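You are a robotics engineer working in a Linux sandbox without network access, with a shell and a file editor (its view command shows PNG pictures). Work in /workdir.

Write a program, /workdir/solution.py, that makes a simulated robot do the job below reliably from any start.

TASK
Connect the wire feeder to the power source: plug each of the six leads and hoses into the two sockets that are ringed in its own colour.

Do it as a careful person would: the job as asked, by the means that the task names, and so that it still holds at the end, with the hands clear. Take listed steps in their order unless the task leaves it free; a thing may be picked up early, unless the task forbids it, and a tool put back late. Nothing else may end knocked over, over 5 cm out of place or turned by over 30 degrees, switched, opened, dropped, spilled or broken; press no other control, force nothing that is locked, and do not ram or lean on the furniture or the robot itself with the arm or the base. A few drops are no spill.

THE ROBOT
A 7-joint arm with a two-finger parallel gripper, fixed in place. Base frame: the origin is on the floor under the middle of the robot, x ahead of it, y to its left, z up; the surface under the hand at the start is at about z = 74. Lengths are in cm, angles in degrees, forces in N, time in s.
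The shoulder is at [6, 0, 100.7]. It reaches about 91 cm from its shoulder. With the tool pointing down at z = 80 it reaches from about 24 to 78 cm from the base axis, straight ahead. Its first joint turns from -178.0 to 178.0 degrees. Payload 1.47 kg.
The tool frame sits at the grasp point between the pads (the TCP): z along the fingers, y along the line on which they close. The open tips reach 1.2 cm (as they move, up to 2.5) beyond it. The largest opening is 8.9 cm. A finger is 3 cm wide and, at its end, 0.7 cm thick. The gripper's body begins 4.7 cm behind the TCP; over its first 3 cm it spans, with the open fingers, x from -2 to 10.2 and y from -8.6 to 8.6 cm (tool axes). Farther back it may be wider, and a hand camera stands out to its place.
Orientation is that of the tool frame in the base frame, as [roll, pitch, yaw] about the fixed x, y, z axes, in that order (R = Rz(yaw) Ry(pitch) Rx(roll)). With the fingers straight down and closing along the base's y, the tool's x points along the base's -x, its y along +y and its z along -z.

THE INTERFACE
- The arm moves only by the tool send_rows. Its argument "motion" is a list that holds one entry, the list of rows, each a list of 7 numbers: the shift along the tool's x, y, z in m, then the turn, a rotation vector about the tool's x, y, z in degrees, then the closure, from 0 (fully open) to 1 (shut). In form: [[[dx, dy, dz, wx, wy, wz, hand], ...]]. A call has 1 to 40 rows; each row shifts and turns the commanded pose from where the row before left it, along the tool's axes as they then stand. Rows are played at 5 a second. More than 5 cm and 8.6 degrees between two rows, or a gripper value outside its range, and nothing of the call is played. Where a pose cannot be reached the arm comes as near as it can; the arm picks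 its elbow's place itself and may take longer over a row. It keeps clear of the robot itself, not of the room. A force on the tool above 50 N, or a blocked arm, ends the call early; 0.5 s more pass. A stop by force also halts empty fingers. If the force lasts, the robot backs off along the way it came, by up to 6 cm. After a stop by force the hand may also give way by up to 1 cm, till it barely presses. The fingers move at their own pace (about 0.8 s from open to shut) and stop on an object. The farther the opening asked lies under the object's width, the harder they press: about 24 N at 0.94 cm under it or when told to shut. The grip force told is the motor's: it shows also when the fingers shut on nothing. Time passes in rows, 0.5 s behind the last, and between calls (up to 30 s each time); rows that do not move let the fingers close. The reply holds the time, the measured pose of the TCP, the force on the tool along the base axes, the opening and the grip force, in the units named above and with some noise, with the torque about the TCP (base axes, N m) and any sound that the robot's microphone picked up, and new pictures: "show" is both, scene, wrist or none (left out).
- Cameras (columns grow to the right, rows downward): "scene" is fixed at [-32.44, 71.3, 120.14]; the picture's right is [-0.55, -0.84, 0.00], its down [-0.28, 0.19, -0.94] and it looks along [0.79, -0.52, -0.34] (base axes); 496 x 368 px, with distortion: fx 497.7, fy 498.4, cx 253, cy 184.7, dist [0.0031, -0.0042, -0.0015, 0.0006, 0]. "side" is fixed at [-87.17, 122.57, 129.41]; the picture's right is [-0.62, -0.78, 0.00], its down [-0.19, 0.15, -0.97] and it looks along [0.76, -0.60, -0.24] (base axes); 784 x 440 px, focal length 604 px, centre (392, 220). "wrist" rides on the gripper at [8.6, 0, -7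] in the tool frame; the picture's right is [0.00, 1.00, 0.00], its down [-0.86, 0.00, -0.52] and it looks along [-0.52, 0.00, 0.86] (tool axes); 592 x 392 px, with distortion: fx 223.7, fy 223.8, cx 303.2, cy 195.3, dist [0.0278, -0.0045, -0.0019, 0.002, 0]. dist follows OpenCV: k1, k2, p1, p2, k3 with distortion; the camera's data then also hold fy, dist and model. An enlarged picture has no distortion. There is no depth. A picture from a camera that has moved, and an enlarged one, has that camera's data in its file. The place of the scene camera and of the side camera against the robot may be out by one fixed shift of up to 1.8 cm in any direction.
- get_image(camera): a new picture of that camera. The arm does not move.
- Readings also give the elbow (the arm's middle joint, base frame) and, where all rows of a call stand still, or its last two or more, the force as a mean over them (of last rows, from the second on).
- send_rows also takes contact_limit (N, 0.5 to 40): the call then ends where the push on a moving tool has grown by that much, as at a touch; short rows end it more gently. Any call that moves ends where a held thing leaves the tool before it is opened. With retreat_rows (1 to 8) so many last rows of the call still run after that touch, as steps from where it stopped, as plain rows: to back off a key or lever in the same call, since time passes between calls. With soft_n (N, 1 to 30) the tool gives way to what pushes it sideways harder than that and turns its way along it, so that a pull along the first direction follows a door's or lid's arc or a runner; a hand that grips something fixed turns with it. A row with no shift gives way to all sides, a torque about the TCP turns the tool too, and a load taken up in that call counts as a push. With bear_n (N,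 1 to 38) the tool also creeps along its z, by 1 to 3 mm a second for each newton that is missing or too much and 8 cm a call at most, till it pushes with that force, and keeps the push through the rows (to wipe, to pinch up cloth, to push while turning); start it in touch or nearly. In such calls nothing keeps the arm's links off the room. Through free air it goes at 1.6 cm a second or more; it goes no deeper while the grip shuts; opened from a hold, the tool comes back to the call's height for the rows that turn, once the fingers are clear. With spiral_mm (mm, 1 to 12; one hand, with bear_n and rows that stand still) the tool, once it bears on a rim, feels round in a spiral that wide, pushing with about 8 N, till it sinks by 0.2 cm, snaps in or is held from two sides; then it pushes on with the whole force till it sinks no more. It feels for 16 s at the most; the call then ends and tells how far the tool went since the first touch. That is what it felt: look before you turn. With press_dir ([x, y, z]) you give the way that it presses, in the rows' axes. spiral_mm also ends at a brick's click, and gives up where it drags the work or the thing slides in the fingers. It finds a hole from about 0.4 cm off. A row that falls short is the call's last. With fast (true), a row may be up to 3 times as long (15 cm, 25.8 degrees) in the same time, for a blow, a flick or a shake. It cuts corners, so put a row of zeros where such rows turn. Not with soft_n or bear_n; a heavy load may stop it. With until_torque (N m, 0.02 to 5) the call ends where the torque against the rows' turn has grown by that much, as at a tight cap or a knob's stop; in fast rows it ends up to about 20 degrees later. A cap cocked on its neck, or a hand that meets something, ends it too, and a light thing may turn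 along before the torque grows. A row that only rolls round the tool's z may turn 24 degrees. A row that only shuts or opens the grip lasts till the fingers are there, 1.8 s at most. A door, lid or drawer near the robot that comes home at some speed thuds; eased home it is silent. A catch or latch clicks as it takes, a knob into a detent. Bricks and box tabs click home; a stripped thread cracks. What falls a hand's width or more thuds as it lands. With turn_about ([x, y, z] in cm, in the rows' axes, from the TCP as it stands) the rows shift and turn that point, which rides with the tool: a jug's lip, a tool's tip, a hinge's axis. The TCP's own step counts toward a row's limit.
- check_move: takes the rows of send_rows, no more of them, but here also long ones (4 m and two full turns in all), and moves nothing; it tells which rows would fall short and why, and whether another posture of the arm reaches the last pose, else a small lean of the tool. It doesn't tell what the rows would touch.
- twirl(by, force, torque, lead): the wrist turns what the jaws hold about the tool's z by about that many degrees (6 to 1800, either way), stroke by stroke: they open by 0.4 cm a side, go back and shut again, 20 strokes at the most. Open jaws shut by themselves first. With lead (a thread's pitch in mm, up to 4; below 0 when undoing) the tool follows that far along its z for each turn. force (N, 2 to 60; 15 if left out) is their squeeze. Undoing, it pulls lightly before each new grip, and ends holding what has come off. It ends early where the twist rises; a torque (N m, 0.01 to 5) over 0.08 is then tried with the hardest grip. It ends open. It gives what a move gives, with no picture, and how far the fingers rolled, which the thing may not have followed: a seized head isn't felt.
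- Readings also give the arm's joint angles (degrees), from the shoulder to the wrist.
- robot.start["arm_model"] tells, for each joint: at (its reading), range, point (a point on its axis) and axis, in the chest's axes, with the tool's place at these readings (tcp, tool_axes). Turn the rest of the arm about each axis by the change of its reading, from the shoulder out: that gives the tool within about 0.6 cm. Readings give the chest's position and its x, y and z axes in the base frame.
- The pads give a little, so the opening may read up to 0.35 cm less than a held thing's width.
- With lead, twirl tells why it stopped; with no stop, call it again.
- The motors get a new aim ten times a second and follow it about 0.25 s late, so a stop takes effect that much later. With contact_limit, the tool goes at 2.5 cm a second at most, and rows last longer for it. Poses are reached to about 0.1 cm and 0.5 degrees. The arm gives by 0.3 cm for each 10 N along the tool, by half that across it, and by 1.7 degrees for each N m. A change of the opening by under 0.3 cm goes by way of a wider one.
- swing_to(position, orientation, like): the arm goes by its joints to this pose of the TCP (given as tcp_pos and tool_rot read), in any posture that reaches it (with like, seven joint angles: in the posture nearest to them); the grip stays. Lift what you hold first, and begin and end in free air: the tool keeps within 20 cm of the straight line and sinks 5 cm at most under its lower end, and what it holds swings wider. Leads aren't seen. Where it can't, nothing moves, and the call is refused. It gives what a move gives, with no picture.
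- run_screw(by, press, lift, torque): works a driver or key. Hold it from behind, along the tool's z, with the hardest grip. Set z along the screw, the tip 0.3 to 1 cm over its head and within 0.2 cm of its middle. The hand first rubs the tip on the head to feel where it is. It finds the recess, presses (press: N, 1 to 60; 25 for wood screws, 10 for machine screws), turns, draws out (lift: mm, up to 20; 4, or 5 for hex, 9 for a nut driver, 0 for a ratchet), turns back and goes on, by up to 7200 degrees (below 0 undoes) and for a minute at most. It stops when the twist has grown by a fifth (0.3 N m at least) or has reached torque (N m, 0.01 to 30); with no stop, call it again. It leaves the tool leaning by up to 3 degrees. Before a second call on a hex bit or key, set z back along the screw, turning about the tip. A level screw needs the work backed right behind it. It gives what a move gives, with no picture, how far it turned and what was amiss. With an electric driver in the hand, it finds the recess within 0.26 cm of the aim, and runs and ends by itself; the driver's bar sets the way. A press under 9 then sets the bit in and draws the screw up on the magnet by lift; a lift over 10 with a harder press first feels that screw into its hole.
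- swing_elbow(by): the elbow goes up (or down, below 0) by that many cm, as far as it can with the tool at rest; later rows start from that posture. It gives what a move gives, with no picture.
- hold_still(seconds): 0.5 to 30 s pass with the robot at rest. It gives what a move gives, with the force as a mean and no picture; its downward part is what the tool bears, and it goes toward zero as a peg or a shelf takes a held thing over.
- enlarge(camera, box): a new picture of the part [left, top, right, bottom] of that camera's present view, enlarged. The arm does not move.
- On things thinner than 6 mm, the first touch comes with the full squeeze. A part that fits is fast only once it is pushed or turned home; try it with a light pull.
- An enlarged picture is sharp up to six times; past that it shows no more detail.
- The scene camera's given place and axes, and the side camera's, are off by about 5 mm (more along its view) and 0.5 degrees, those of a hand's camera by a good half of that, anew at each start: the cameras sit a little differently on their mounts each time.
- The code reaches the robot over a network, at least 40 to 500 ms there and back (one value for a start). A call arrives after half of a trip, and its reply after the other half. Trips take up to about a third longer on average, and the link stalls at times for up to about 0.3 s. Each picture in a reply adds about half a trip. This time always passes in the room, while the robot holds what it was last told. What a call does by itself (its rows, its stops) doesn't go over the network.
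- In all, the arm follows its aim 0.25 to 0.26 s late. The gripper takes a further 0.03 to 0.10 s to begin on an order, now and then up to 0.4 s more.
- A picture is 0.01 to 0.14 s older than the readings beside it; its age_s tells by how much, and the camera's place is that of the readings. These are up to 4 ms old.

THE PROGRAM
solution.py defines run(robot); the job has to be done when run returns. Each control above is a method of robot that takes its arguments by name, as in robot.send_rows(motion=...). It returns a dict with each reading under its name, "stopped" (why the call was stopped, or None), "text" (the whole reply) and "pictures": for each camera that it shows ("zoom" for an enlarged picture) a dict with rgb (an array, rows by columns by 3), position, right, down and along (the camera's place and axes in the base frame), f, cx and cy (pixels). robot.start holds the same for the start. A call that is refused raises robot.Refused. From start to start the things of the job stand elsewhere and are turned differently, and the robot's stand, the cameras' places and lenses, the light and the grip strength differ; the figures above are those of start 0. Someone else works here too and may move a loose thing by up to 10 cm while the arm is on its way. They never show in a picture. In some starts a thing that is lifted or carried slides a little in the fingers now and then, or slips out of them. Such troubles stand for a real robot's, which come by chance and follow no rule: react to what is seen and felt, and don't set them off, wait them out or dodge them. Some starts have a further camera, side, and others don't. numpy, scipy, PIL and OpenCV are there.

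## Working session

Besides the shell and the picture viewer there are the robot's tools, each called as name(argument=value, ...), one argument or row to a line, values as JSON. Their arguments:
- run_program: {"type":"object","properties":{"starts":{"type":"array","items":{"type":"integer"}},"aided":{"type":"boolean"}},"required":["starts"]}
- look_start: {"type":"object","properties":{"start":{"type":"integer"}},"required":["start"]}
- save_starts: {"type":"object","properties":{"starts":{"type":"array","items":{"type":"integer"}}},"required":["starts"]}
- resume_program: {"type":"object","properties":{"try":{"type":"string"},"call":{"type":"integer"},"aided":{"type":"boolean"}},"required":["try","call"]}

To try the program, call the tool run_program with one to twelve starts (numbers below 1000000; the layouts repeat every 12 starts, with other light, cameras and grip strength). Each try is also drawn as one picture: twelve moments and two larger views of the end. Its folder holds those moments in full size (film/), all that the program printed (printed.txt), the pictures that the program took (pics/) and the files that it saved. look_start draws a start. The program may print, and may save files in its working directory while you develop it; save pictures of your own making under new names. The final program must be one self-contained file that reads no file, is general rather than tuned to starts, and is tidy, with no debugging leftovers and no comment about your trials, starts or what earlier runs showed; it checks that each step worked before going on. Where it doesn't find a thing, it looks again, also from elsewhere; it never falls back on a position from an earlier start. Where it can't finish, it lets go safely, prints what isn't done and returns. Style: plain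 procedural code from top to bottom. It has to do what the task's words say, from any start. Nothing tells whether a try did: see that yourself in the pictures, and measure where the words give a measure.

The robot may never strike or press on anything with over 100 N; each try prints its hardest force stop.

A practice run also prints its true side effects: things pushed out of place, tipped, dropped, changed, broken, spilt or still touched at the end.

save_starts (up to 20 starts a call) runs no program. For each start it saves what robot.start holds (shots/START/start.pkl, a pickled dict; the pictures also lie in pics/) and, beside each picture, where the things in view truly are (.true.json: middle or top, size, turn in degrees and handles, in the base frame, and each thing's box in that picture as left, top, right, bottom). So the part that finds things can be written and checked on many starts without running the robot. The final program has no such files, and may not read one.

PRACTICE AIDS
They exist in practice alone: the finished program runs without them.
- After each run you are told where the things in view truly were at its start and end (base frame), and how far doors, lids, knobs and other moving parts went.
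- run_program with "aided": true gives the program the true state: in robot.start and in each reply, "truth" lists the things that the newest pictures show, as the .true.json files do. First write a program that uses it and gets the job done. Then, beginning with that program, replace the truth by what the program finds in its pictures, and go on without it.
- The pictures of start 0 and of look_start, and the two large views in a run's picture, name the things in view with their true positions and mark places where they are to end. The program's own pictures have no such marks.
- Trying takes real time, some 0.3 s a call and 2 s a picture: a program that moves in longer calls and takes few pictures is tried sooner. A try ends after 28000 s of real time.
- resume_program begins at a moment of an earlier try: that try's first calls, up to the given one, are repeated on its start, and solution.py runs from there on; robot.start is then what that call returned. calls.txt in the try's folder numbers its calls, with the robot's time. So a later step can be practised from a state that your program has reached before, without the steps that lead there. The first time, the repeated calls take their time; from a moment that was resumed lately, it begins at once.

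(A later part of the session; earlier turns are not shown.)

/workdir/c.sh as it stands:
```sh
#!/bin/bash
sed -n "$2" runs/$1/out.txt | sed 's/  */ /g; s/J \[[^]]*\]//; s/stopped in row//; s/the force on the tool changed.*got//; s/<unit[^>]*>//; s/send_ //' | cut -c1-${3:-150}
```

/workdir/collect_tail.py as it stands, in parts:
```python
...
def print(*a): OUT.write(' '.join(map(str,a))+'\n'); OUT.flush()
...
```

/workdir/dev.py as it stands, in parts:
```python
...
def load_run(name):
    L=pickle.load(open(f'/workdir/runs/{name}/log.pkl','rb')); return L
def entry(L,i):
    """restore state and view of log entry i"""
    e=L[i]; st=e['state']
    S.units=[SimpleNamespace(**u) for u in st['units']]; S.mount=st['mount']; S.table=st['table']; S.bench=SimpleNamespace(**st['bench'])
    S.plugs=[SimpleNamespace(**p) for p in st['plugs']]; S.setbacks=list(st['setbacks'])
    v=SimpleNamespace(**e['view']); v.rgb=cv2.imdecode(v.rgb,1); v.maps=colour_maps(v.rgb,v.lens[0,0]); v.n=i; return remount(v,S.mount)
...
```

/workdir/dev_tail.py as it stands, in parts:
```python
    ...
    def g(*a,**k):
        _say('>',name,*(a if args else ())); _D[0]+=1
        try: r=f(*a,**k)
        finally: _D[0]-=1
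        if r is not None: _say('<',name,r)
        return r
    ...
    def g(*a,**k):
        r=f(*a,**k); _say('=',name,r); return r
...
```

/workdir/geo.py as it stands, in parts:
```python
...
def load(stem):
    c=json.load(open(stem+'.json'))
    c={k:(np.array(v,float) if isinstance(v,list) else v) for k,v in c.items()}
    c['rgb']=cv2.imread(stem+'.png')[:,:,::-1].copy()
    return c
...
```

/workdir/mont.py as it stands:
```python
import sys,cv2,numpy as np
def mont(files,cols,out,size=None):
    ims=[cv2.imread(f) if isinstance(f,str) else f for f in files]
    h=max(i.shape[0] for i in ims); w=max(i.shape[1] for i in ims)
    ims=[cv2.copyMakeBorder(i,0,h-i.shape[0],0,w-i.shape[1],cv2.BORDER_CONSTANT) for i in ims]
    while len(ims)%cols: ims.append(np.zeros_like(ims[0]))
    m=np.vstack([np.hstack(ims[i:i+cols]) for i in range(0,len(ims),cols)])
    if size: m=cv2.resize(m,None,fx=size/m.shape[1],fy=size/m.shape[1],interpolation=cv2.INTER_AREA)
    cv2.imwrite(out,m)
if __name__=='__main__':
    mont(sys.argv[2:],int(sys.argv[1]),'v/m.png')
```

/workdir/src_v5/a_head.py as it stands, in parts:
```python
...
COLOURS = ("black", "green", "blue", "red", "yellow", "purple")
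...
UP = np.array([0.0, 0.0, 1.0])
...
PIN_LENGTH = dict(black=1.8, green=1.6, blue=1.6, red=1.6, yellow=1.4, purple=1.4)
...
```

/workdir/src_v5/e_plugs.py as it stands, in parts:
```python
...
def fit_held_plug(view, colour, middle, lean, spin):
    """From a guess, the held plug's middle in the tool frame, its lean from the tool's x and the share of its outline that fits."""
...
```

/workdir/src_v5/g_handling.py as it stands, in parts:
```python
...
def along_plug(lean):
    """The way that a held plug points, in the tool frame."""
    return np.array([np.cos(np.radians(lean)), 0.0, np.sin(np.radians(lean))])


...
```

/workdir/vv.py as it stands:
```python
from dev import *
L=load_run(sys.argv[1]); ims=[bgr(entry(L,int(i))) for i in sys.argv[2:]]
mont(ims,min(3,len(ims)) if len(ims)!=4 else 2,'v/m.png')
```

View /workdir/runs/023_start165/film.png

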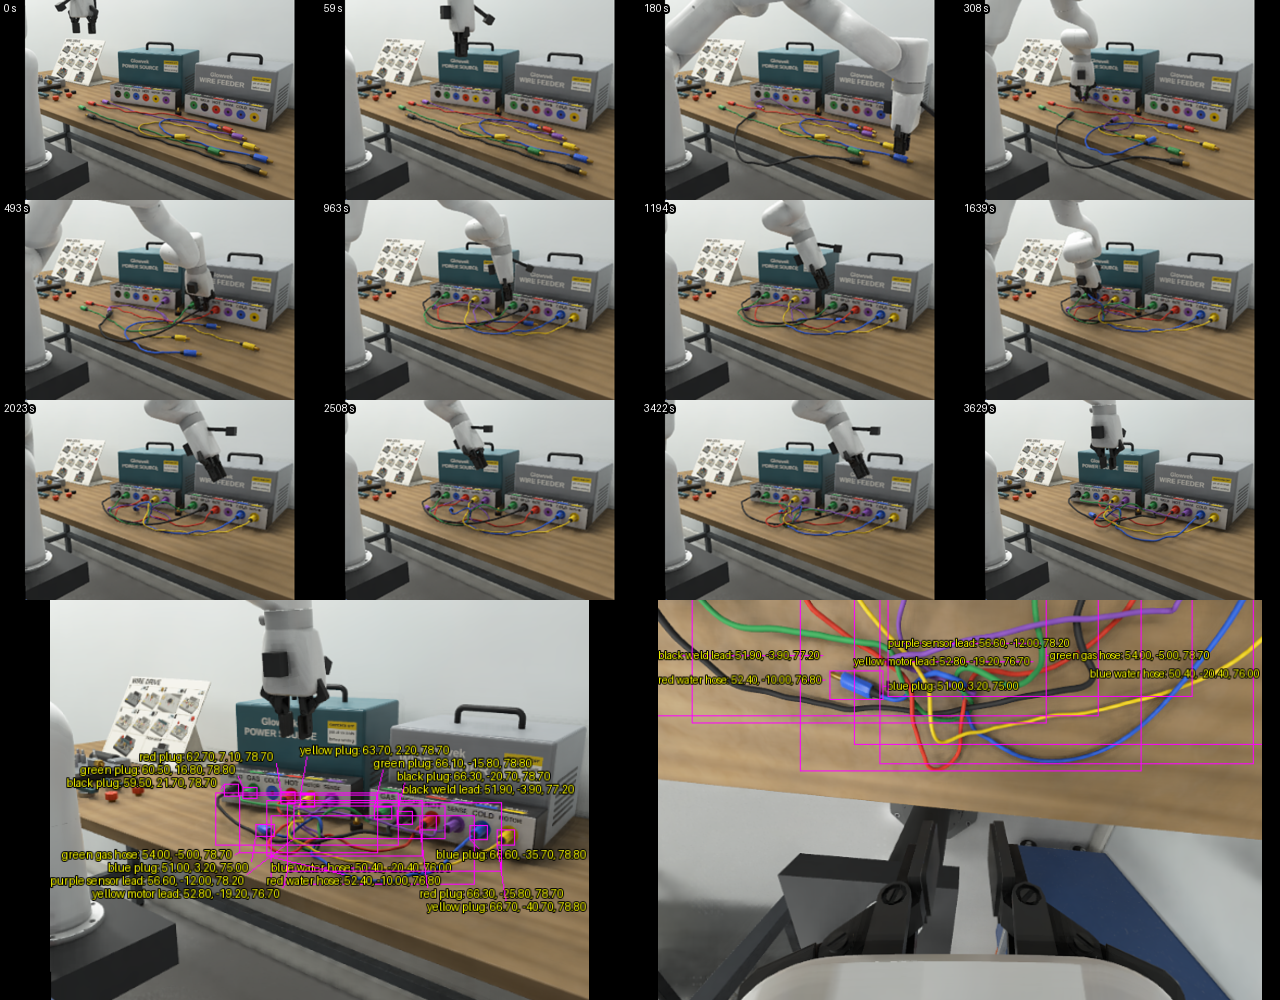

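```bash
cd /workdir && ./c.sh 023_start165 '368,380p;392,409p;1040,1075p' 150; python3 vv.py 023_start165 38 41 59 99 100 105
```

```text
 > connect <blue [60.94,-27.55,74.9] h-78 p0 s0.80> view37
 = hemmed_in False
 < connect no room
 > fetch_by_body <blue [60.94,-27.55,74.9] h-78 p0 s0.80> view37
 = hemmed_in False
 = free_spot [50.44,-26.05,74.01]
 > take_hold <position=[60.02,-25.7,77.23] angles=(-78.41 40.00 12.80) opening=2.25 depth=0.45> (1.40 2.90)
 .c183 t547 6 [59.49,-25.56,80.39] [-78.0,40.0,13.0] F [-0.6,2.7,3.9] w 2.23  
 .c184 t548 8 contact [59.58,-25.58,80.06] [-78.0,40.0,14.0] F [-1.7,2.8,4.9] w 2.20  STOP  4: 
 .c185 t550 1 [59.54,-25.53,80.18] [-78.0,40.0,14.0] F [-1.7,1.2,2.9] w 2.53  
 .c186 t553 4 contact [58.99,-25.96,85.62] [-79.0,40.0,13.0] F [0.2,0.0,-1.1] w 2.48  
 < take_hold False
 < fetch_by_body missed
 = hemmed_in False
 < connect no room
 > fetch_by_lead <blue [61.07,-27.56,74.9] h-81 p0 s0.80> view39
 .c191 t571 3 contact [58.98,-14.45,86.31] [-81.0,20.0,-0.0] F [-0.5,0.0,0.0] w 2.48  
 .c192 t572 1 show [58.99,-14.47,86.31] [-81.0,20.0,-0.0] F [0.0,0.6,0.4] w 2.48  
 VIEW 41 call 192
 = grip_on_lead <position=[59.71,-22.36,77.13] angles=(280.00 30.00 9.00) opening=1.70 depth=0.60>
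 = free_spot [50.57,-26.56,74.01]
 > take_hold <position=[59.71,-22.36,77.13] angles=(280.00 30.00 9.00) opening=1.70 depth=0.60> (0.15 1.30)
 .c193 t577 4 contact [59.65,-21.57,80.76] [-79.0,29.0,9.0] F [-1.9,4.0,3.9] w 1.73  STOP  4: 
 .c194 t582 6 contact [55.9,-13.68,88.5] [-79.0,0.0,-0.0] F [-0.1,-0.4,1.0] w 1.67  
 .c195 t584 1 [55.9,-13.69,88.5] [-79.0,0.0,-0.0] F [-1.1,-0.4,0.0] w 4.99  
 .c196 t590 5 contact [55.84,-13.45,102.53] [-79.0,0.0,-0.0] F [-0.1,-0.1,-0.4] w 4.99  
 .c197 t600 8 contact [59.25,-22.78,80.06] [-80.0,30.0,9.0] F [-0.4,0.2,0.5] w 1.69  
 .c198 t602 8 contact [59.5,-22.65,78.71] [-80.0,30.0,10.0] F [-1.5,0.4,3.3] w 1.69  STOP  7: 
 .c199 t603 1 [59.42,-22.65,78.69] [-80.0,30.0,9.0] F [-0.7,-0.8,3.0] w 1.97  
 .c200 t607 5 contact [59.07,-22.48,85.93] [-80.0,30.0,9.0] F [0.7,0.2,0.0] w 2.01  
 < take_hold False
 VIEW 99 call 472
 = refine_plug <blue [55.45,-24.41,74.9] h-75 p0 s0.52>
 < inspect (<blue [55.45,-24.41,74.9] h-75 p0 s1.00> view98)
 > connect <blue [55.45,-24.41,74.9] h-75 p0 s1.00> view98
 = hemmed_in False
 > take_hold <position=[55.19,-23.44,76.91] angles=(-75.23 20.00 0.00) opening=2.25 depth=0.80> (1.60 2.05)
 .c473 t1456 3 contact [55.19,-23.41,79.9] [-75.0,20.0,0.0] F [0.5,0.8,-0.8] w 2.25  
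 .c474 t1458 8 contact [55.25,-23.42,77.1] [-75.0,20.0,0.0] F [0.8,-0.3,6.1] w 2.25  
 .c475 t1459 1 [55.35,-23.41,77.15] [-75.0,20.0,0.0] F [1.7,0.4,4.2] w 1.96  
 < take_hold True
 .c476 t1463 6 contact [55.13,-23.29,85.9] [-75.0,20.0,0.0] F [0.2,0.2,-0.6] w 1.93  
 > insert  <colour=blue middle=[0.15,0.0,2.46] lean=20.20>
 .c477 t1478 15 contact [56.4,10.71,86.17] [13.0,20.0,-0.0] F [-0.8,-2.5,-1.1] w 1.93  
 .c478 t1480 5 contact [56.41,10.8,80.97] [13.0,20.0,-0.0] F [-0.2,-0.8,-0.3] w 1.93  
 VIEW 100 call 479
 = measure_hold True
 hold <colour=blue middle=[0.16,0.0,1.92] lean=20.88>
 .c480 t1483 4 [58.49,11.32,80.43] [13.0,21.0,0.0] F [-0.3,-2.0,-0.2] w 1.93  
 > push_home  <colour=blue middle=[0.16,0.0,1.92] lean=20.88>
 .c481 t1485 15 contact [59.16,11.45,80.33] [13.0,20.0,0.0] F [-2.9,-2.3,-0.5] w 1.93  STOP  9: 
 < push_home False
 = gap_left 1.52
 .c482 t1487 6 [56.65,10.9,80.45] [13.0,22.0,-0.0] F [0.3,-2.1,0.1] w 1.93  
 VIEW 101 call 483
 = measure_hold True
 hold <colour=blue middle=[0.08,0.0,1.97] lean=21.43>
 .c484 t1489 3 [58.61,11.05,80.48] [13.0,22.0,-0.0] F [0.0,-3.4,0.4] w 1.93  
 > feel_home  <colour=blue middle=[0.08,0.0,1.97] lean=21.43>
 .c485 t1491 7 contact [59.09,11.37,80.59] [13.0,22.0,-0.0] F [0.2,-1.3,-0.2] w 1.93  STOP  6: 
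 .c486 t1508 5 bear_n,spiral_,press_d [59.01,11.91,80.78] [13.0,21.0,1.0] F [-6.8,-5.7,-1.9] w 1.93  
 = gap_left 1.60
 < feel_home False
 = gap_left 1.60
 .c487 t1510 6 [57.17,11.04,80.83] [13.0,22.0,0.0] F [0.7,-0.8,-0.3] w 1.93  
 VIEW 102 call 488
 = measure_hold True
```

View /workdir/v/m.png

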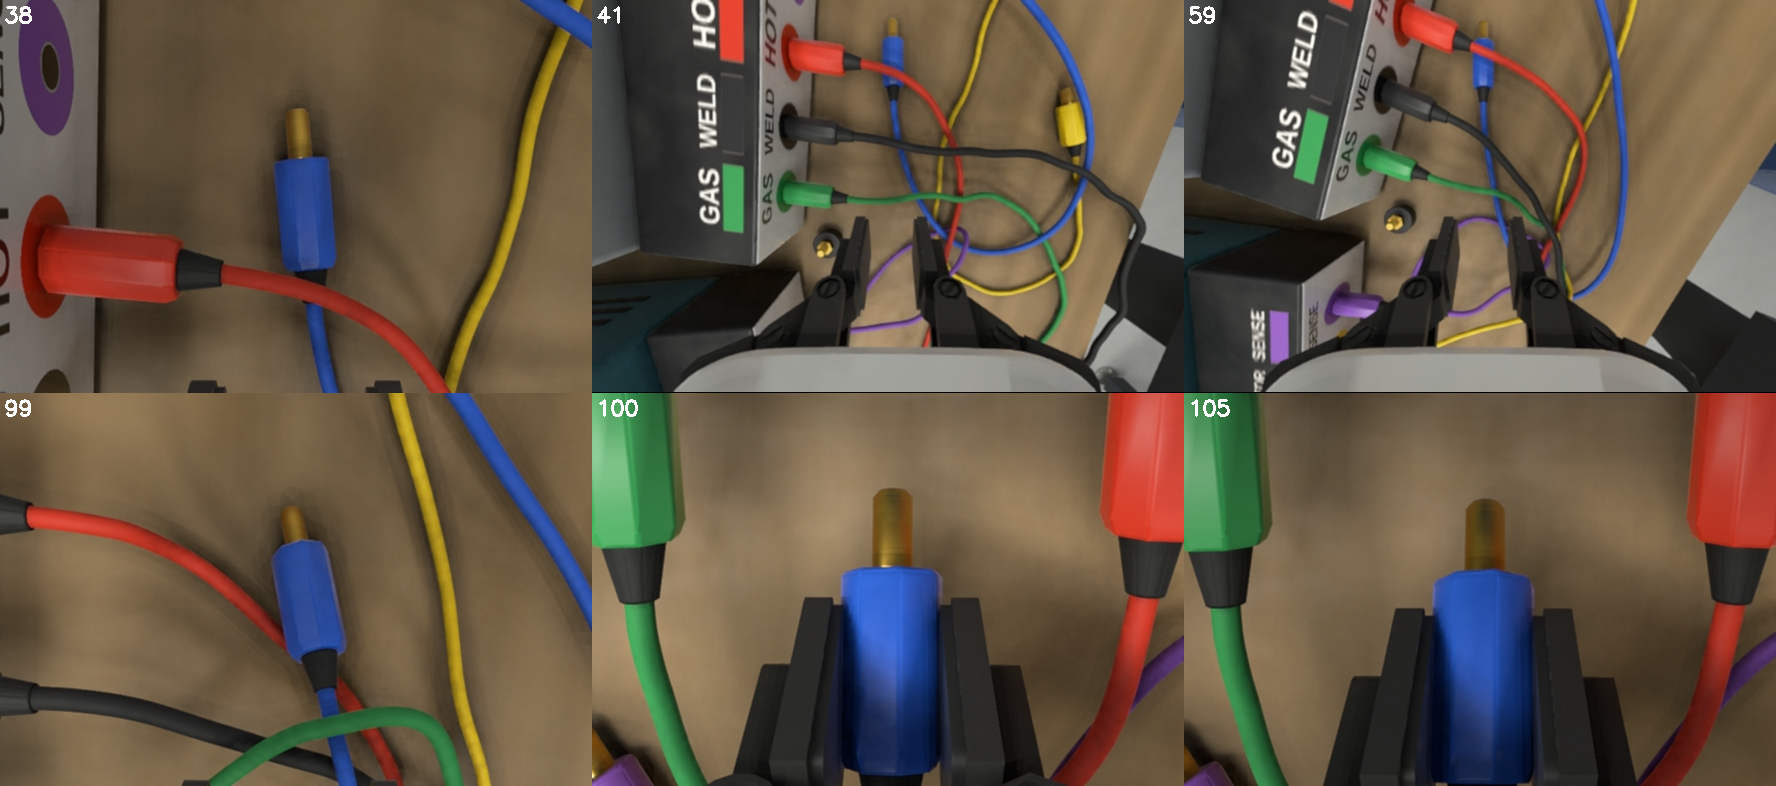

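```bash
cd /workdir && cat dev.py; cat t8.py; ls runs | wc -l; nproc; python3 - <<'EOF'
from dev import *
L=load_run('023_start165'); e=L[100]
print([t for t in e['truth'] if 'blue plug' in str(t.get('name'))][:2])
EOF
```

```text
import os,glob,json,pickle,sys,time,numpy as np,cv2
import geo
from mont import mont
def source(parts=None):
    return ''.join(open(f).read() for f in sorted(glob.glob('/workdir/%s/*.py'%os.environ.get('SRC','src'))) if parts is None or f.split('/')[-1][0] in parts)
G={}
exec(compile(source(),'src','exec'),G); globals().update({k:v for k,v in G.items() if not k.startswith('__')})
S.mount=np.zeros(6); S.table=74.0; S.gains=np.ones(3,np.float32)
def start_view(i):
    s=pickle.load(open(f'/workdir/shots/{i}/start.pkl','rb')); S.reply=s
    return as_view(s['pictures']['wrist'],measured_pose())
def load_log(path):
    L=pickle.load(open(path,'rb'))
    for e in L:
        v=SimpleNamespace(**e['view']); v.maps=colour_maps(v.rgb,v.lens[0,0]); e['view']=remount(v,S.mount)
    return L
def setup_from(L,idx):
    rows=sum([find_rows(L[i]['view']) for i in idx],[])
    S.units=best_rows(rows); V=[L[i]['view'] for i in idx]; ok=measure_units(V)
    for u in S.units:
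        fits=np.sum([ring_colours(v,u) for v in V],axis=0); u.colours=[COLOURS[j] for j in optimize.linear_sum_assignment(-fits)[1]]; u.filled=set()
    S.table=S.units[0].middle[2]-SOCKET_HEIGHT
    for e in L: remount(e['view'],S.mount)
    return ok
def show_maps(v):
    col=dict(black=(60,60,60),green=(0,200,0),blue=(255,80,0),red=(0,0,255),yellow=(0,255,255),purple=(255,0,200),brass=(0,110,220),wood=(150,170,180))
    out=np.full(v.rgb.shape,255.)
    for k in ('wood','brass')+COLOURS: a=v.maps[k][...,None]; out=out*(1-a)+a*np.array(col[k])
    return out.astype(np.uint8)
def draw_plug(im,v,p,k=1,col=(255,0,255)):
    a,b=project(v,np.array([p.middle-1.8*p.axis,p.middle+(1.8+PIN_LENGTH[p.colour])*p.axis]))
    f=lambda q: tuple(np.int32(np.round((q+.5)*k-.5)).tolist())
    cv2.line(im,f(a),f(b),col,1); cv2.circle(im,f(b),2,col,-1); cv2.putText(im,'%s%.2f'%(p.colour[:3],getattr(p,'score',0)),f(b+[4,0]),0,0.4,(255,255,255),1)
def load_run(name):
    L=pickle.load(open(f'/workdir/runs/{name}/log.pkl','rb')); return L
def entry(L,i):
    """restore state and view of log entry i"""
    e=L[i]; st=e['state']
    S.units=[SimpleNamespace(**u) for u in st['units']]; S.mount=st['mount']; S.table=st['table']; S.bench=SimpleNamespace(**st['bench'])
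    S.plugs=[SimpleNamespace(**p) for p in st['plugs']]; S.setbacks=list(st['setbacks'])
    v=SimpleNamespace(**e['view']); v.rgb=cv2.imdecode(v.rgb,1); v.maps=colour_maps(v.rgb,v.lens[0,0]); v.n=i; return remount(v,S.mount)
def tagged(name,what):
    """view numbers followed by a line with what"""
    out=[];n=None
    for l in open(f'/workdir/runs/{name}/out.txt'):
        if 'VIEW' in l: n=int(l.split()[1])
        if what in l: out.append((n,l.strip()))
    return out
def bgr(v,text=None):
    im=v.rgb[:,:,::-1].copy(); cv2.putText(im,str(v.n)+' '+(text or ''),(4,22),0,0.7,(255,255,255),2); return im
from dev import *
import re
name=sys.argv[1]
L=load_run(name)
lines=open(f'runs/{name}/out.txt').read().split('\n')
ims=[];col=None;n=None;fits=[]
want=[int(x) for x in sys.argv[2:]]
for l in lines:
    if 'insert <unit' in l: col=re.search(r'colour=(\w+)',l).group(1)
    if 'VIEW' in l: n=int(l.split()[1]); fits=[]
    m=re.search(r'fit_held_plug \((\[.*\]) (\S+) (\S+)\)',l)
    if m: fits.append((np.array(eval(m.group(1))),float(m.group(2)),float(m.group(3))))
    if 'measure_hold' in l and (not want or n in want):
        v=entry(L,n); k=2
        im=cv2.resize(bgr(v),None,fx=k,fy=k,interpolation=cv2.INTER_CUBIC)
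        pos,ax=v.hand
        for (mid,lean,sh),c in zip(fits,[(0,255,0),(255,255,0),(0,0,255)]):
            p=SimpleNamespace(colour=col,middle=pos+ax@mid,axis=ax@along_plug(lean))
            for o in plug_outlines(v,p,0.0): cv2.polylines(im,[np.int32((o+.5)*k-.5)],True,c,1)
        print(n,col,fits)
        ims.append(im[:,350:-350])
mont(ims,min(len(ims),6),'v/m.png',min(1500,484*len(ims)))
79
2
[{'name': 'blue plug', 'centre': [57.5, 11.1, 79.3], 'size': [1.8, 1.8, 6.4], 'yaw': -46.0, 'tilt': 69, 'foot_top_z': [77.0, 81.6]}, {'name': 'blue plug', 'centre': [66.6, -35.7, 78.8], 'size': [1.8, 1.8, 6.4], 'yaw': 92.0, 'tilt': 91, 'foot_top_z': [77.4, 80.1]}]
```

```bash
cd /workdir && cat > held_data.py <<'EOF'
from dev import *
import re
D=[]
for d in sorted(glob.glob('runs/0*')):
    name=d.split('/')[1]
    if int(name[:3])<17 or not os.path.exists(d+'/log.pkl'): continue
    L=load_run(name); lines=open(d+'/out.txt').read().split('\n'); prior=None
    for k,l in enumerate(lines):
        m=re.search(r'colour=(\w+) middle=(\[.*?\]) lean=(\S+?)>',l)
        if '> insert' in l: prior=(m.group(1),np.array(eval(m.group(2))),float(m.group(3))); first=True
        if 'VIEW' in l: n=int(l.split()[1])
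        if l.strip().startswith('hold <'):
            got=(m.group(1),np.array(eval(m.group(2))),float(m.group(3)))
            res=next((x.strip() for x in lines[k:k+12] if '< push_home' in x or '< feel_home' in x),'')
            e=L[n]; T=[t for t in (e['truth'] or []) if t['name']==got[0]+' plug']
            pos,ax=e['view']['hand']; tr=None
            if T:
                t=min(T,key=lambda t:np.linalg.norm(t['centre']-pos))
                if np.linalg.norm(t['centre']-pos)<6: tr=t
            D.append(dict(run=name,n=n,first=first,prior=prior,got=got,res=res,truth=tr,entry=dict(view=e['view'],state=e['state']),ok='True' in lines[k-1]))
            prior=got; first=False
pickle.dump(D,open('held.pkl','wb')); print(len(D),sum(d['truth'] is not None for d in D))
EOF
python3 held_data.py; cat > t20.py <<'EOF'
from dev import *
D=pickle.load(open('held.pkl','rb'))
R=[]
for d in D:
    t=d['truth']
    if t is None: continue
    pos,ax=d['entry']['view']['hand']; c,mid,lean=d['got']
    tm=(np.array(t['centre'])-pos)@ax
    pitch=np.degrees(np.arcsin((ax@along_plug(lean))[2]))
    e=(pos+ax@mid)-t['centre']; h=ax[:,0]*[1,1,0]; h/=np.linalg.norm(h)
    R.append((e@h,e@np.cross(UP,h),e[2],pitch,t.get('tilt',90)-90,d['entry']['view']['opening'],'True' in d['res']))
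    if 'True' not in d['res'] and d['first']: print(d['run'],d['n'],c,np.round(R[-1][:6],2),'prior',d['prior'][1][[0,2]],'got',mid[[0,2]],'true',np.round(tm[[0,2]],2))
R=np.array(R,float); g=R[:,-1]>0
print('ok',g.sum(),np.round(R[g].mean(0),2),np.round(R[g].std(0),2)); print(np.percentile(np.abs(R[g,4]),[50,90,99,100]))
EOF
python3 t20.py
```

```text
761 629
017_start10 44 blue [-0.29  0.07 -0.   -5.51  0.    1.85] prior [0.22 2.23] got [0.21 2.18] true [0.48 2.28]
017_start11 36 blue [-0.22 -0.01  0.07  0.01  0.    1.8 ] prior [0.   2.89] got [-0.    2.89] true [0.18 3.03]
017_start9 10 blue [-0.31 -0.09  0.03  0.12  0.    1.81] prior [-0.12  2.63] got [-0.18  2.61] true [0.11 2.74]
019_start25 18 red [-0.3   0.05 -0.14 -0.32  0.    1.86] prior [0.1  2.26] got [-0.    2.31] true [0.33 2.29]
019_start25 44 blue [-0.31 -0.   -0.08 -0.06  0.    1.83] prior [0.19 2.2 ] got [0.13 2.23] true [0.45 2.27]
019_start25 53 blue [-0.23  0.01  0.05 -0.52 -4.    1.81] prior [0.11 2.28] got [0.19 2.14] true [0.39 2.27]
019_start27 73 blue [-0.3   0.05 -0.03 -0.36  0.    1.84] prior [0.22 2.18] got [0.2 2.2] true [0.49 2.27]
019_start27 89 blue [-0.22  0.01  0.02 -0.22  0.    1.8 ] prior [0.25 2.19] got [0.18 2.18] true [0.38 2.28]
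019_start31 24 green [-0.25 -0.02 -0.03 -0.17  0.    1.85] prior [0.2  2.21] got [0.18 2.24] true [0.42 2.29]
019_start32 27 blue [-0.25  0.02  0.02  0.05  0.    1.81] prior [0.31 2.32] got [0.37 2.31] true [0.6  2.42]
019_start32 46 black [-0.45  0.02 -0.05 -5.65  0.    1.79] prior [0.19 2.2 ] got [0.17 2.25] true [0.61 2.36]
019_start33 27 yellow [-0.12 -0.03  0.09 -0.12 -3.    1.95] prior [0.03 2.36] got [0.19 2.15] true [0.27 2.27]
019_start33 34 green [-0.28  0.06 -0.01 -0.12  0.    1.85] prior [0.23 2.23] got [0.19 2.2 ] true [0.46 2.28]
019_start35 36 blue [-0.3  -0.06 -0.    0.08  0.    1.84] prior [-0.19  2.87] got [-0.2   2.81] true [0.08 2.91]
019_start35 40 blue [-0.3   0.01 -0.03  0.16  0.    1.84] prior [0.36 2.24] got [0.27 2.26] true [0.57 2.33]
020_start36 30 blue [-0.2   0.02 -0.01  0.29  0.    1.78] prior [0.17 2.35] got [0.24 2.34] true [0.43 2.4 ]
020_start36 34 yellow [-0.09  0.02  0.06  0.24  0.    1.81] prior [0.12 2.68] got [0.14 2.68] true [0.2  2.76]
020_start38 48 black [-0.36 -0.02  0.04 -0.31  0.    1.95] prior [0.16 2.25] got [0.24 2.11] true [0.57 2.27]
020_start49 17 yellow [-0.14 -0.08  0.03 -0.18  0.    1.95] prior [-0.04  2.65] got [0.   2.59] true [0.12 2.67]
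020_start54 41 blue [-0.28 -0.03 -0.06 -5.41  0.    1.83] prior [0.32 2.33] got [0.3  2.31] true [0.58 2.35]
020_start57 12 blue [-0.25  0.04  0.05  0.28  0.    1.86] prior [-0.    2.68] got [0.06 2.67] true [0.28 2.8 ]
020_start57 32 yellow [-0.14  0.03 -0.1   0.    0.    1.99] prior [0.05 2.56] got [0.   2.52] true [0.17 2.48]
021_start61 56 blue [-0.29  0.04 -0.19  0.65  9.    1.79] prior [-0.07  2.85] got [-0.04  2.76] true [0.29 2.68]
021_start65 57 black [-0.42 -0.03 -0.27  0.08  3.    1.96] prior [0.3  2.36] got [0.19 2.42] true [0.67 2.31]
021_start71 36 blue [-0.31  0.02  0.08 -0.68 -5.    1.81] prior [0.1  2.17] got [0.15 1.94] true [0.42 2.12]
021_start73 55 blue [-0.22 -0.    0.07  0.2  -3.    1.78] prior [0.06 2.84] got [-0.05  2.71] true [0.13 2.85]
021_start85 49 blue [-0.29 -0.01 -0.15 -5.77  0.    1.82] prior [0.17 2.21] got [0.05 2.27] true [0.37 2.23]
022_start107 51 blue [-0.34 -0.01  0.05 -0.91 -9.    1.78] prior [0.17 2.22] got [0.14 1.92] true [0.44 2.08]
022_start109 41 blue [-0.3   0.03 -0.16  0.48  6.    1.8 ] prior [-0.02  2.81] got [-0.1   2.68] true [0.23 2.63]
022_start121 41 green [ -0.47  -0.04  -0.87  -0.41 -27.     1.79] prior [0.38 2.28] got [-0.02  2.17] true [0.72 1.52]
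022_start97 14 yellow [-0.17 -0.05 -0.04 -0.1   0.    1.85] prior [0.06 2.81] got [0.1  2.74] true [0.27 2.76]
023_start156 24 red [-0.33 -0.05 -0.14 -0.38  0.    1.83] prior [0.27 2.25] got [0.24 2.37] true [0.59 2.35]
023_start156 46 yellow [ -0.16  -0.02   0.02  -0.85 -12.     1.8 ] prior [0.17 2.62] got [0.06 2.34] true [0.2  2.42]
023_start156 53 green [-0.31 -0.04 -0.02 -0.54  0.    1.81] prior [0.05 2.86] got [0.02 2.89] true [0.32 2.97]
023_start159 58 green [-0.34 -0.06 -0.01 -0.84 -6.    1.82] prior [-0.03  2.42] got [-0.02  2.18] true [0.3  2.28]
023_start159 66 yellow [ -0.38   0.12  -0.59  -0.34 -29.     1.79] prior [-0.2   3.12] got [-1.15  4.06] true [-0.59  3.64]
023_start163 47 blue [-0.28 -0.04 -0.13 -5.41  0.    1.85] prior [0.18 2.23] got [0.   2.36] true [0.31 2.33]
023_start164 34 green [-0.27 -0.07  0.01 -0.41  0.    1.79] prior [0.17 2.22] got [0.2  2.17] true [0.45 2.27]
023_start165 100 blue [ -0.32  -0.05  -0.08  -0.88 -21.     1.93] prior [0.15 2.46] got [0.16 1.92] true [0.49 1.96]
023_start165 105 blue [ -0.25  -0.06  -0.27   0.12 -29.     1.89] prior [0.2  2.72] got [0.21 2.01] true [0.54 1.85]
023_start165 110 blue [ -0.35  -0.    -0.37  -0.18 -31.     1.81] prior [0.08 2.31] got [-0.2   1.86] true [0.25 1.64]
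023_start165 115 blue [ -0.56  -0.05  -0.96  -0.19 -41.     1.94] prior [0.38 2.19] got [-0.14  1.71] true [0.71 1.  ]
023_start166 36 yellow [-0.19 -0.02  0.07 -0.73 -9.    1.83] prior [0.33 2.3 ] got [0.37 1.99] true [0.53 2.12]
023_start166 47 green [-0.21  0.05  0.09 -0.46 -2.    1.83] prior [0.16 2.35] got [0.23 2.2 ] true [0.4  2.35]
ok 575 [-0.28 -0.   -0.07 -0.22  0.37  1.82  1.  ] [0.09 0.03 0.08 1.62 2.01 0.03 0.  ]
[ 0.    3.    9.26 12.  ]
```

```bash
cd /workdir && cat > t21.py <<'EOF'
from dev import *
D=[d for d in pickle.load(open('held.pkl','rb')) if d['truth'] is not None and d['first']]
bad=[d for d in D if abs(d['truth']['tilt']-90)>=9]
rng=np.random.default_rng(0)
good=[D[i] for i in rng.choice(len(D),10,replace=False)]
for d in bad+good:
    v=entry([d['entry']],0); c,mid,lean=d['prior']; t0=time.time()
    out=[]
    for ch in (-12,-6,0,6,12,20,28,36):
        f=max((fit_held_plug(v,c,mid,lean+ch,sp) for sp in (0,np.pi/8)),key=lambda f:f[2]); out.append('%3.0f:%.2f'%(f[1]-lean,f[2]))
    print(d['run'][4:],d['n'],c[:3],'true %3d'%(90-d['truth']['tilt']),' '.join(out),'%.1fs'%(time.time()-t0))
EOF
python3 t21.py; grep -n -A22 "VIEW 30 " runs/020_start36/out.txt | sed 's/  */ /g; s/J \[[^]]*\]//; s/<unit[^>]*>//' | cut -c1-170
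```

```text
start49 114 gre true  11 -11:0.38  -5:0.41   1:0.42   7:0.53  12:0.61  19:0.56  27:0.47  36:0.43 1.4s
start51 28 red true -11 -12:0.51  -7:0.50  -1:0.37   5:0.36  12:0.34  20:0.39  27:0.38  36:0.34 1.4s
start61 56 blu true  -9 -11:0.56  -6:0.55  -1:0.51   5:0.46  12:0.40  19:0.40  29:0.35  36:0.34 1.4s
start63 30 red true  -9 -10:0.54  -6:0.60  -1:0.52   5:0.47  11:0.44  20:0.40  28:0.47  36:0.34 1.4s
start75 28 red true -10 -11:0.52  -7:0.54  -1:0.44   5:0.35  12:0.33  20:0.35  27:0.34  36:0.30 1.4s
start107 51 blu true   9 -11:0.28  -5:0.34   1:0.38   6:0.43  12:0.45  19:0.43  28:0.42  36:0.45 1.4s
start121 41 gre true  27 -11:0.30  -6:0.34   0:0.33   7:0.37  12:0.41  21:0.56  27:0.54  35:0.45 1.4s
start156 46 yel true  12 -11:0.38  -5:0.36   1:0.42   6:0.50  13:0.56  19:0.57  28:0.45  36:0.38 1.4s
start156 56 bla true  10 -11:0.31  -5:0.34   1:0.43   7:0.52  12:0.55  19:0.53  27:0.43  36:0.37 1.4s
start159 66 yel true  29 -12:0.35  -6:0.33   0:0.41   6:0.43  12:0.43  20:0.45  29:0.49  35:0.43 1.3s
start161 46 red true  12 -11:0.34  -5:0.36   1:0.37   7:0.47  12:0.56  19:0.59  27:0.47  36:0.39 1.4s
start164 64 blu true  -9 -11:0.50  -6:0.53  -1:0.44   5:0.37  11:0.39  20:0.38  27:0.37  36:0.39 1.4s
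start165 100 blu true  21 -11:0.36  -5:0.37   1:0.39   7:0.43  13:0.49  20:0.61  27:0.46  36:0.52 1.4s
start165 105 blu true  29 -11:0.34  -6:0.35   0:0.41   7:0.37  13:0.43  21:0.52  28:0.59  35:0.51 1.4s
start165 110 blu true  31 -11:0.32  -6:0.36   0:0.37   7:0.38  13:0.38  21:0.47  28:0.49  36:0.60 1.4s
start165 115 blu true  41 -12:0.32  -6:0.36   0:0.39   6:0.38  12:0.39  20:0.41  28:0.39  37:0.51 1.4s
start166 36 yel true   9 -11:0.30  -5:0.43   1:0.54   6:0.54  12:0.52  19:0.50  27:0.41  36:0.37 1.5s
start156 56 bla true  10 -11:0.31  -5:0.34   1:0.43   7:0.52  12:0.55  19:0.53  27:0.43  36:0.37 1.5s
start99 14 yel true   0 -11:0.40  -5:0.48  -0:0.53   5:0.46  11:0.44  20:0.40  28:0.34  36:0.34 1.5s
start81 30 red true   0 -10:0.38  -5:0.41   0:0.51   5:0.49  11:0.49  19:0.51  27:0.40  36:0.35 1.4s
start61 62 bla true   0 -10:0.30  -5:0.45   0:0.53   5:0.49  11:0.39  19:0.37  28:0.33  36:0.34 1.5s
start34 44 bla true   0 -10:0.37  -5:0.44   1:0.57   5:0.59  11:0.49  19:0.38  27:0.37  36:0.41 1.5s
start12 27 yel true   0 -11:0.43  -5:0.53   0:0.56   5:0.56  11:0.52  20:0.43  28:0.41  36:0.39 1.4s
start10 59 gre true   0 -10:0.43  -5:0.55   1:0.56   6:0.57  11:0.54  19:0.57  27:0.41  36:0.37 1.4s
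start38 17 yel true   0 -11:0.40  -5:0.49   0:0.50   6:0.54  12:0.53  20:0.53  27:0.33  36:0.37 1.4s
start29 21 gre true   0 -10:0.39  -5:0.37   0:0.47   5:0.49  11:0.41  20:0.40  27:0.43  36:0.41 1.4s
start9 34 yel true   0 -11:0.32  -5:0.44   0:0.51   6:0.51  12:0.45  20:0.41  28:0.36  36:0.40 1.4s
328: VIEW 30 call 149
329- = measure_hold True
330- hold <colour=blue middle=[0.24,-0.0,2.34] lean=19.81>
331- .c150 t401 send_ 3 [51.75,32.98,80.96] [-0.0,20.0,0.0] F [-1.0,-0.8,-0.5] w 1.78  
332- > push_home  <colour=blue middle=[0.24,-0.0,2.34] lean=19.81>
333- .c151 t404 send_ 16 contact [52.53,33.13,80.65] [-0.0,19.0,-1.0] F [-2.3,-0.5,-0.8] w 1.78  STOP stopped in row 11: the force on the tool changed by as much as was a
334- < push_home False
335- = gap_left 1.57
336- .c152 t406 send_ 6 [49.97,33.0,80.9] [-1.0,20.0,0.0] F [0.3,-0.8,-1.5] w 1.78  
337- VIEW 31 call 153
338- = measure_hold True
339- hold <colour=blue middle=[0.2,0.0,2.34] lean=19.95>
340- .c154 t409 send_ 3 [51.94,32.9,80.85] [-1.0,20.0,0.0] F [-0.7,0.4,-0.8] w 1.78  
341- > feel_home  <colour=blue middle=[0.2,0.0,2.34] lean=19.95>
342- .c155 t411 send_ 6 contact [52.7,32.88,80.9] [-1.0,20.0,0.0] F [-1.2,-0.7,-0.5] w 1.78  STOP stopped in row 5: the force on the tool changed by as much as was asked;
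343- .c156 t414 send_ 5 bear_n,spiral_,press_d [53.69,32.85,81.05] [0.0,19.0,-1.0] F [-0.7,-0.1,-0.5] w 1.78  STOP stopped in row 5: it sank and bears again, or is held f
344- = gap_left 0.44
345- .c157 t417 send_ 11 contact [54.18,32.87,80.98] [0.0,18.0,-1.0] F [-1.5,-0.8,-0.5] w 1.81  STOP stopped in row 9: the force on the tool changed by as much as was ask
346- < feel_home True
347- > holds_fast 
348- .c158 t418 send_ 3 [54.15,32.85,80.93] [0.0,19.0,-1.0] F [5.4,2.1,-3.2] w 1.85  
349- .c159 t419 send_ 1 [54.15,32.85,80.94] [0.0,19.0,-1.0] F [1.9,3.0,-2.5] w 1.85  
350- < holds_fast True
```

```bash
cd /workdir && cat > t22.py <<'EOF'
from dev import *
D=[d for d in pickle.load(open('held.pkl','rb')) if d['truth'] is not None and d['first']]
k=int(sys.argv[1]); out={}
for i,d in list(enumerate(D))[k::2]:
    v=entry([d['entry']],0); c,mid,lean=d['prior']
    out[i]=[fit_held_plug(v,c,mid,lean+ch,sp) for ch in (-12,-6,0,6,12,20,28,36) for sp in (0,np.pi/8)]
pickle.dump(out,open('held_fits%d.pkl'%k,'wb'))
EOF
export OMP_NUM_THREADS=1 OPENBLAS_NUM_THREADS=1; python3 t22.py 0 & python3 t22.py 1; wait
```

```text
(no output)
```

```bash
cd /workdir && cat > t23.py <<'EOF'
from dev import *
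D=[d for d in pickle.load(open('held.pkl','rb')) if d['truth'] is not None and d['first']]
F={**pickle.load(open('held_fits0.pkl','rb')),**pickle.load(open('held_fits1.pkl','rb'))}
def ev(pen,show=False):
    R=[]
    for i,d in enumerate(D):
        c,mid0,lean0=d['prior']; pos,ax=d['entry']['view']['hand']; t=d['truth']
        mid,lean,sh=max(F[i],key=lambda f:f[2]-pen(f[1]-lean0))
        pitch=-np.degrees(np.arcsin((ax@along_plug(lean))[2])); tp=90-t['tilt']
        h=ax[:,0]*[1,1,0]; h/=np.linalg.norm(h); a=h*np.cos(np.radians(tp))-UP*np.sin(np.radians(tp))
        tip_true=t['centre']+a*(3.0+PIN_LENGTH[c]/2-0.6+0.0); tip=pos+ax@(mid+(1.8+PIN_LENGTH[c])*along_plug(lean))
        tip_true=t['centre']+a*(4.8+PIN_LENGTH[c])/2
        R.append((pitch-tp,(tip-tip_true)@h,(tip-tip_true)[2]))
        if show and (abs(pitch-tp)>8 or abs(R[-1][2])>0.4): print('  ',d['run'],d['n'],c,'true',tp,'got %.0f'%pitch,np.round(R[-1][1:],2),'%.2f'%sh,d['res'])
    R=np.array(R); print('pitch rms %.2f >6:%d >10:%d  tip x %.2f±%.2f z %.2f±%.2f  |z|>.25:%d'%(np.sqrt((R[:,0]**2).mean()),(abs(R[:,0])>6).sum(),(abs(R[:,0])>10).sum(),R[:,1].mean(),R[:,1].std(),R[:,2].mean(),R[:,2].std(),(abs(R[:,2]-np.median(R[:,2]))>.25).sum()))
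print(len(D)); print('now',end=' '); ev(lambda x:0.012*abs(x)+9*(x>14))
for k in (0.008,0.012,0.016):
    for cap in (0.08,0.1,0.12,0.15):
        print(k,cap,end=' '); ev(lambda x:min(k*abs(x),cap+0.001*abs(x)))
ev(lambda x:min(0.012*abs(x),0.1+0.001*abs(x)),True)
EOF
python3 t23.py
```

```text
590
now pitch rms 3.40 >6:9 >10:6  tip x -0.08±0.06 z -0.08±0.17  |z|>.25:51
0.008 0.08 pitch rms 2.47 >6:10 >10:2  tip x -0.08±0.05 z -0.12±0.16  |z|>.25:72
0.008 0.1 pitch rms 2.85 >6:9 >10:2  tip x -0.08±0.05 z -0.11±0.16  |z|>.25:72
0.008 0.12 pitch rms 2.83 >6:8 >10:2  tip x -0.08±0.05 z -0.11±0.16  |z|>.25:71
0.008 0.15 pitch rms 2.83 >6:8 >10:2  tip x -0.08±0.05 z -0.11±0.16  |z|>.25:71
0.012 0.08 pitch rms 2.41 >6:10 >10:4  tip x -0.08±0.05 z -0.10±0.15  |z|>.25:51
0.012 0.1 pitch rms 2.62 >6:8 >10:2  tip x -0.08±0.05 z -0.10±0.15  |z|>.25:48
0.012 0.12 pitch rms 2.62 >6:8 >10:2  tip x -0.08±0.05 z -0.09±0.14  |z|>.25:48
0.012 0.15 pitch rms 2.61 >6:7 >10:2  tip x -0.08±0.05 z -0.09±0.15  |z|>.25:48
0.016 0.08 pitch rms 2.43 >6:12 >10:5  tip x -0.08±0.05 z -0.10±0.15  |z|>.25:45
0.016 0.1 pitch rms 2.55 >6:9 >10:2  tip x -0.08±0.05 z -0.09±0.14  |z|>.25:41
0.016 0.12 pitch rms 2.60 >6:11 >10:2  tip x -0.08±0.05 z -0.09±0.14  |z|>.25:43
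0.016 0.15 pitch rms 2.62 >6:11 >10:3  tip x -0.08±0.05 z -0.09±0.15  |z|>.25:43
   019_start24 36 red true 0 got 5 [-0.13 -0.51] 0.57 < push_home True
   019_start28 37 red true -4 got -0 [-0.09 -0.46] 0.56 < push_home True
   019_start28 56 blue true 0 got 6 [-0.08 -0.56] 0.57 < push_home True
   020_start38 20 red true 0 got 6 [-0.06 -0.52] 0.61 < push_home True
   020_start38 36 blue true 0 got 6 [-0.08 -0.41] 0.56 < push_home True
   020_start38 52 green true 0 got 6 [-0.11 -0.46] 0.59 < push_home True
   020_start41 56 black true -5 got -1 [-0.08 -0.46] 0.51 < push_home True
   020_start51 28 red true -11 got -7 [-0.1 -0.5] 0.50 < push_home True
   021_start61 56 blue true -9 got -1 [-0.05 -0.64] 0.51 < push_home False
   021_start65 54 black true -4 got -1 [-0.13 -0.42] 0.53 < push_home True
   021_start65 57 black true -3 got -0 [-0.12 -0.43] 0.52 < push_home False
   021_start73 76 green true -6 got -1 [-0.12 -0.46] 0.46 < push_home True
   021_start85 49 blue true 0 got 6 [-0.11 -0.49] 0.60 < push_home False
   021_start85 67 green true -6 got -0 [-0.11 -0.57] 0.53 < push_home True
   022_start107 51 blue true 9 got 1 [-0.09  0.52] 0.38 < push_home False
   022_start109 41 blue true -6 got -0 [-0.08 -0.47] 0.56 < push_home False
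   022_start121 41 green true 27 got 20 [-0.1  -0.55] 0.56 < push_home False
   022_start133 38 blue true -6 got -1 [-0.05 -0.43] 0.57 < push_home True
   022_start133 41 green true 0 got 6 [-0.06 -0.45] 0.62 < push_home True
   022_start99 17 blue true -5 got -1 [-0.11 -0.43] 0.53 < push_home True
   023_start159 66 yellow true 29 got 0 [0.11 0.88] 0.41 < push_home False
   023_start163 47 blue true 0 got 5 [-0.09 -0.46] 0.58 < push_home False
   023_start165 44 red true 0 got 6 [-0.08 -0.44] 0.64 < push_home True
   023_start165 115 blue true 41 got 0 [0.41 1.08] 0.39 < push_home False
   023_start166 36 yellow true 9 got 1 [-0.05  0.52] 0.54 < push_home False
pitch rms 2.62 >6:8 >10:2  tip x -0.08±0.05 z -0.10±0.15  |z|>.25:48
```

```bash
cd /workdir && python3 - <<'EOF'
s=open('t23.py').read()
s=s[:s.index("for k in (0.008")]
s+='''
for kn in (0.0,0.003,0.006,0.009):
  for kp in (0.016,0.025):
    for cap in (0.09,0.11):
        print(kn,kp,cap,end=' '); ev(lambda x:-kn*x if x<0 else min(kp*x,cap+0.0005*abs(x)))
ev(lambda x:-0.006*x if x<0 else min(0.02*x,0.11),True)
'''
open('t24.py','w').write(s)
EOF
python3 t24.py
```

```text
590
now pitch rms 3.40 >6:9 >10:6  tip x -0.08±0.06 z -0.08±0.17  |z|>.25:51
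0.0 0.016 0.09 pitch rms 2.39 >6:10 >10:4  tip x -0.08±0.05 z -0.08±0.15  |z|>.25:50
0.0 0.016 0.11 pitch rms 2.58 >6:7 >10:2  tip x -0.08±0.05 z -0.07±0.15  |z|>.25:47
0.0 0.025 0.09 pitch rms 2.46 >6:11 >10:5  tip x -0.08±0.05 z -0.08±0.16  |z|>.25:51
0.0 0.025 0.11 pitch rms 1.98 >6:7 >10:1  tip x -0.08±0.05 z -0.07±0.15  |z|>.25:48
0.003 0.016 0.09 pitch rms 2.33 >6:10 >10:4  tip x -0.08±0.05 z -0.09±0.15  |z|>.25:44
0.003 0.016 0.11 pitch rms 2.53 >6:7 >10:2  tip x -0.08±0.05 z -0.08±0.14  |z|>.25:41
0.003 0.025 0.09 pitch rms 2.40 >6:11 >10:5  tip x -0.08±0.05 z -0.09±0.15  |z|>.25:45
0.003 0.025 0.11 pitch rms 1.90 >6:7 >10:1  tip x -0.08±0.05 z -0.08±0.14  |z|>.25:41
0.006 0.016 0.09 pitch rms 2.28 >6:10 >10:4  tip x -0.08±0.05 z -0.09±0.14  |z|>.25:41
0.006 0.016 0.11 pitch rms 2.49 >6:7 >10:2  tip x -0.08±0.05 z -0.09±0.13  |z|>.25:38
0.006 0.025 0.09 pitch rms 2.34 >6:11 >10:5  tip x -0.08±0.05 z -0.10±0.14  |z|>.25:40
0.006 0.025 0.11 pitch rms 1.83 >6:7 >10:1  tip x -0.08±0.05 z -0.09±0.13  |z|>.25:36
0.009 0.016 0.09 pitch rms 2.33 >6:11 >10:4  tip x -0.08±0.05 z -0.10±0.14  |z|>.25:44
0.009 0.016 0.11 pitch rms 2.53 >6:8 >10:2  tip x -0.08±0.05 z -0.09±0.14  |z|>.25:41
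0.009 0.025 0.09 pitch rms 2.39 >6:12 >10:5  tip x -0.08±0.05 z -0.10±0.15  |z|>.25:43
0.009 0.025 0.11 pitch rms 1.88 >6:8 >10:1  tip x -0.08±0.05 z -0.09±0.13  |z|>.25:39
   019_start28 37 red true -4 got -0 [-0.09 -0.46] 0.56 < push_home True
   020_start41 56 black true -5 got -1 [-0.08 -0.46] 0.51 < push_home True
   020_start51 28 red true -11 got -7 [-0.1 -0.5] 0.50 < push_home True
   021_start65 54 black true -4 got -1 [-0.13 -0.42] 0.53 < push_home True
   021_start65 57 black true -3 got -0 [-0.12 -0.43] 0.52 < push_home False
   022_start107 51 blue true 9 got 1 [-0.09  0.52] 0.38 < push_home False
   022_start109 26 yellow true 0 got 20 [-0.17 -0.87] 0.56 < push_home True
   022_start109 41 blue true -6 got -0 [-0.08 -0.47] 0.56 < push_home False
   022_start121 41 green true 27 got 20 [-0.1  -0.55] 0.56 < push_home False
   022_start133 38 blue true -6 got -1 [-0.05 -0.43] 0.57 < push_home True
   022_start99 17 blue true -5 got -1 [-0.11 -0.43] 0.53 < push_home True
   023_start159 66 yellow true 29 got 0 [0.11 0.88] 0.41 < push_home False
   023_start161 49 black true 4 got 11 [-0.12 -0.42] 0.57 < push_home True
   023_start165 53 black true 3 got 11 [-0.14 -0.48] 0.59 < push_home True
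   023_start165 115 blue true 41 got 37 [-0.11 -0.41] 0.51 < push_home False
   023_start166 36 yellow true 9 got 1 [-0.05  0.52] 0.54 < push_home False
pitch rms 2.03 >6:9 >10:2  tip x -0.08±0.05 z -0.09±0.13  |z|>.25:39
```

```bash
cd /workdir && cat > t25.py <<'EOF'
from dev import *
D=[d for d in pickle.load(open('held.pkl','rb')) if d['first']]
z=np.array([d['prior'][1][2] for d in D]); g=np.array([d['got'][1][2] for d in D]); ok=np.array(['True' in d['res'] for d in D])
for name,v in (('prior',z),('got',g)):
    for a,b in zip([0,1.9,2.05,2.4,2.6,2.8,3.0,3.2],[1.9,2.05,2.4,2.6,2.8,3.0,3.2,9]):
        m=(v>=a)&(v<b); print(name,a,b,m.sum(),(~ok[m]).sum())
for c in COLOURS:
    m=np.array([d['got'][0]==c for d in D]); print(c,m.sum(),(~ok[m]).sum())
EOF
python3 t25.py; cat pf.sh; for r in runs/02[0-3]*; do grep -A1 "< push_home False" $r/out.txt | grep gap_left | awk '{printf "%s ",$3}'; done
```

```text
prior 0 1.9 0 0
prior 1.9 2.05 0 0
prior 2.05 2.4 572 37
prior 2.4 2.6 57 5
prior 2.6 2.8 65 9
prior 2.8 3.0 9 7
prior 3.0 3.2 5 1
prior 3.2 9 0 0
got 0 1.9 5 4
got 1.9 2.05 8 5
got 2.05 2.4 498 33
got 2.4 2.6 119 4
got 2.6 2.8 63 9
got 2.8 3.0 12 3
got 3.0 3.2 2 0
got 3.2 9 1 1
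black 115 3
green 118 7
blue 121 24
red 118 2
yellow 118 8
purple 118 15
#!/bin/bash
grep -B7 -A12 '< push_home False' runs/$1/out.txt | grep '\.c\|hold <\|> insert' | sed 's/  */ /g; s/J \[[^]]*\]//; s/stopped in row//; s/the force on the tool changed.*got//; s/; the commanded.*one//; s/send_ //' | cut -c1-${2:-190}
1.57 1.36 1.26 1.65 1.31 1.10 1.36 0.30 1.50 1.43 0.33 0.67 1.33 0.69 1.30 1.54 1.26 1.46 1.37 0.31 1.30 1.68 0.38 1.58 1.24 0.34 1.36 1.36 0.42 1.63 0.69 0.91 1.42 1.59 1.63 1.52 1.29 1.32 1.21 1.23 1.36 1.44 
```

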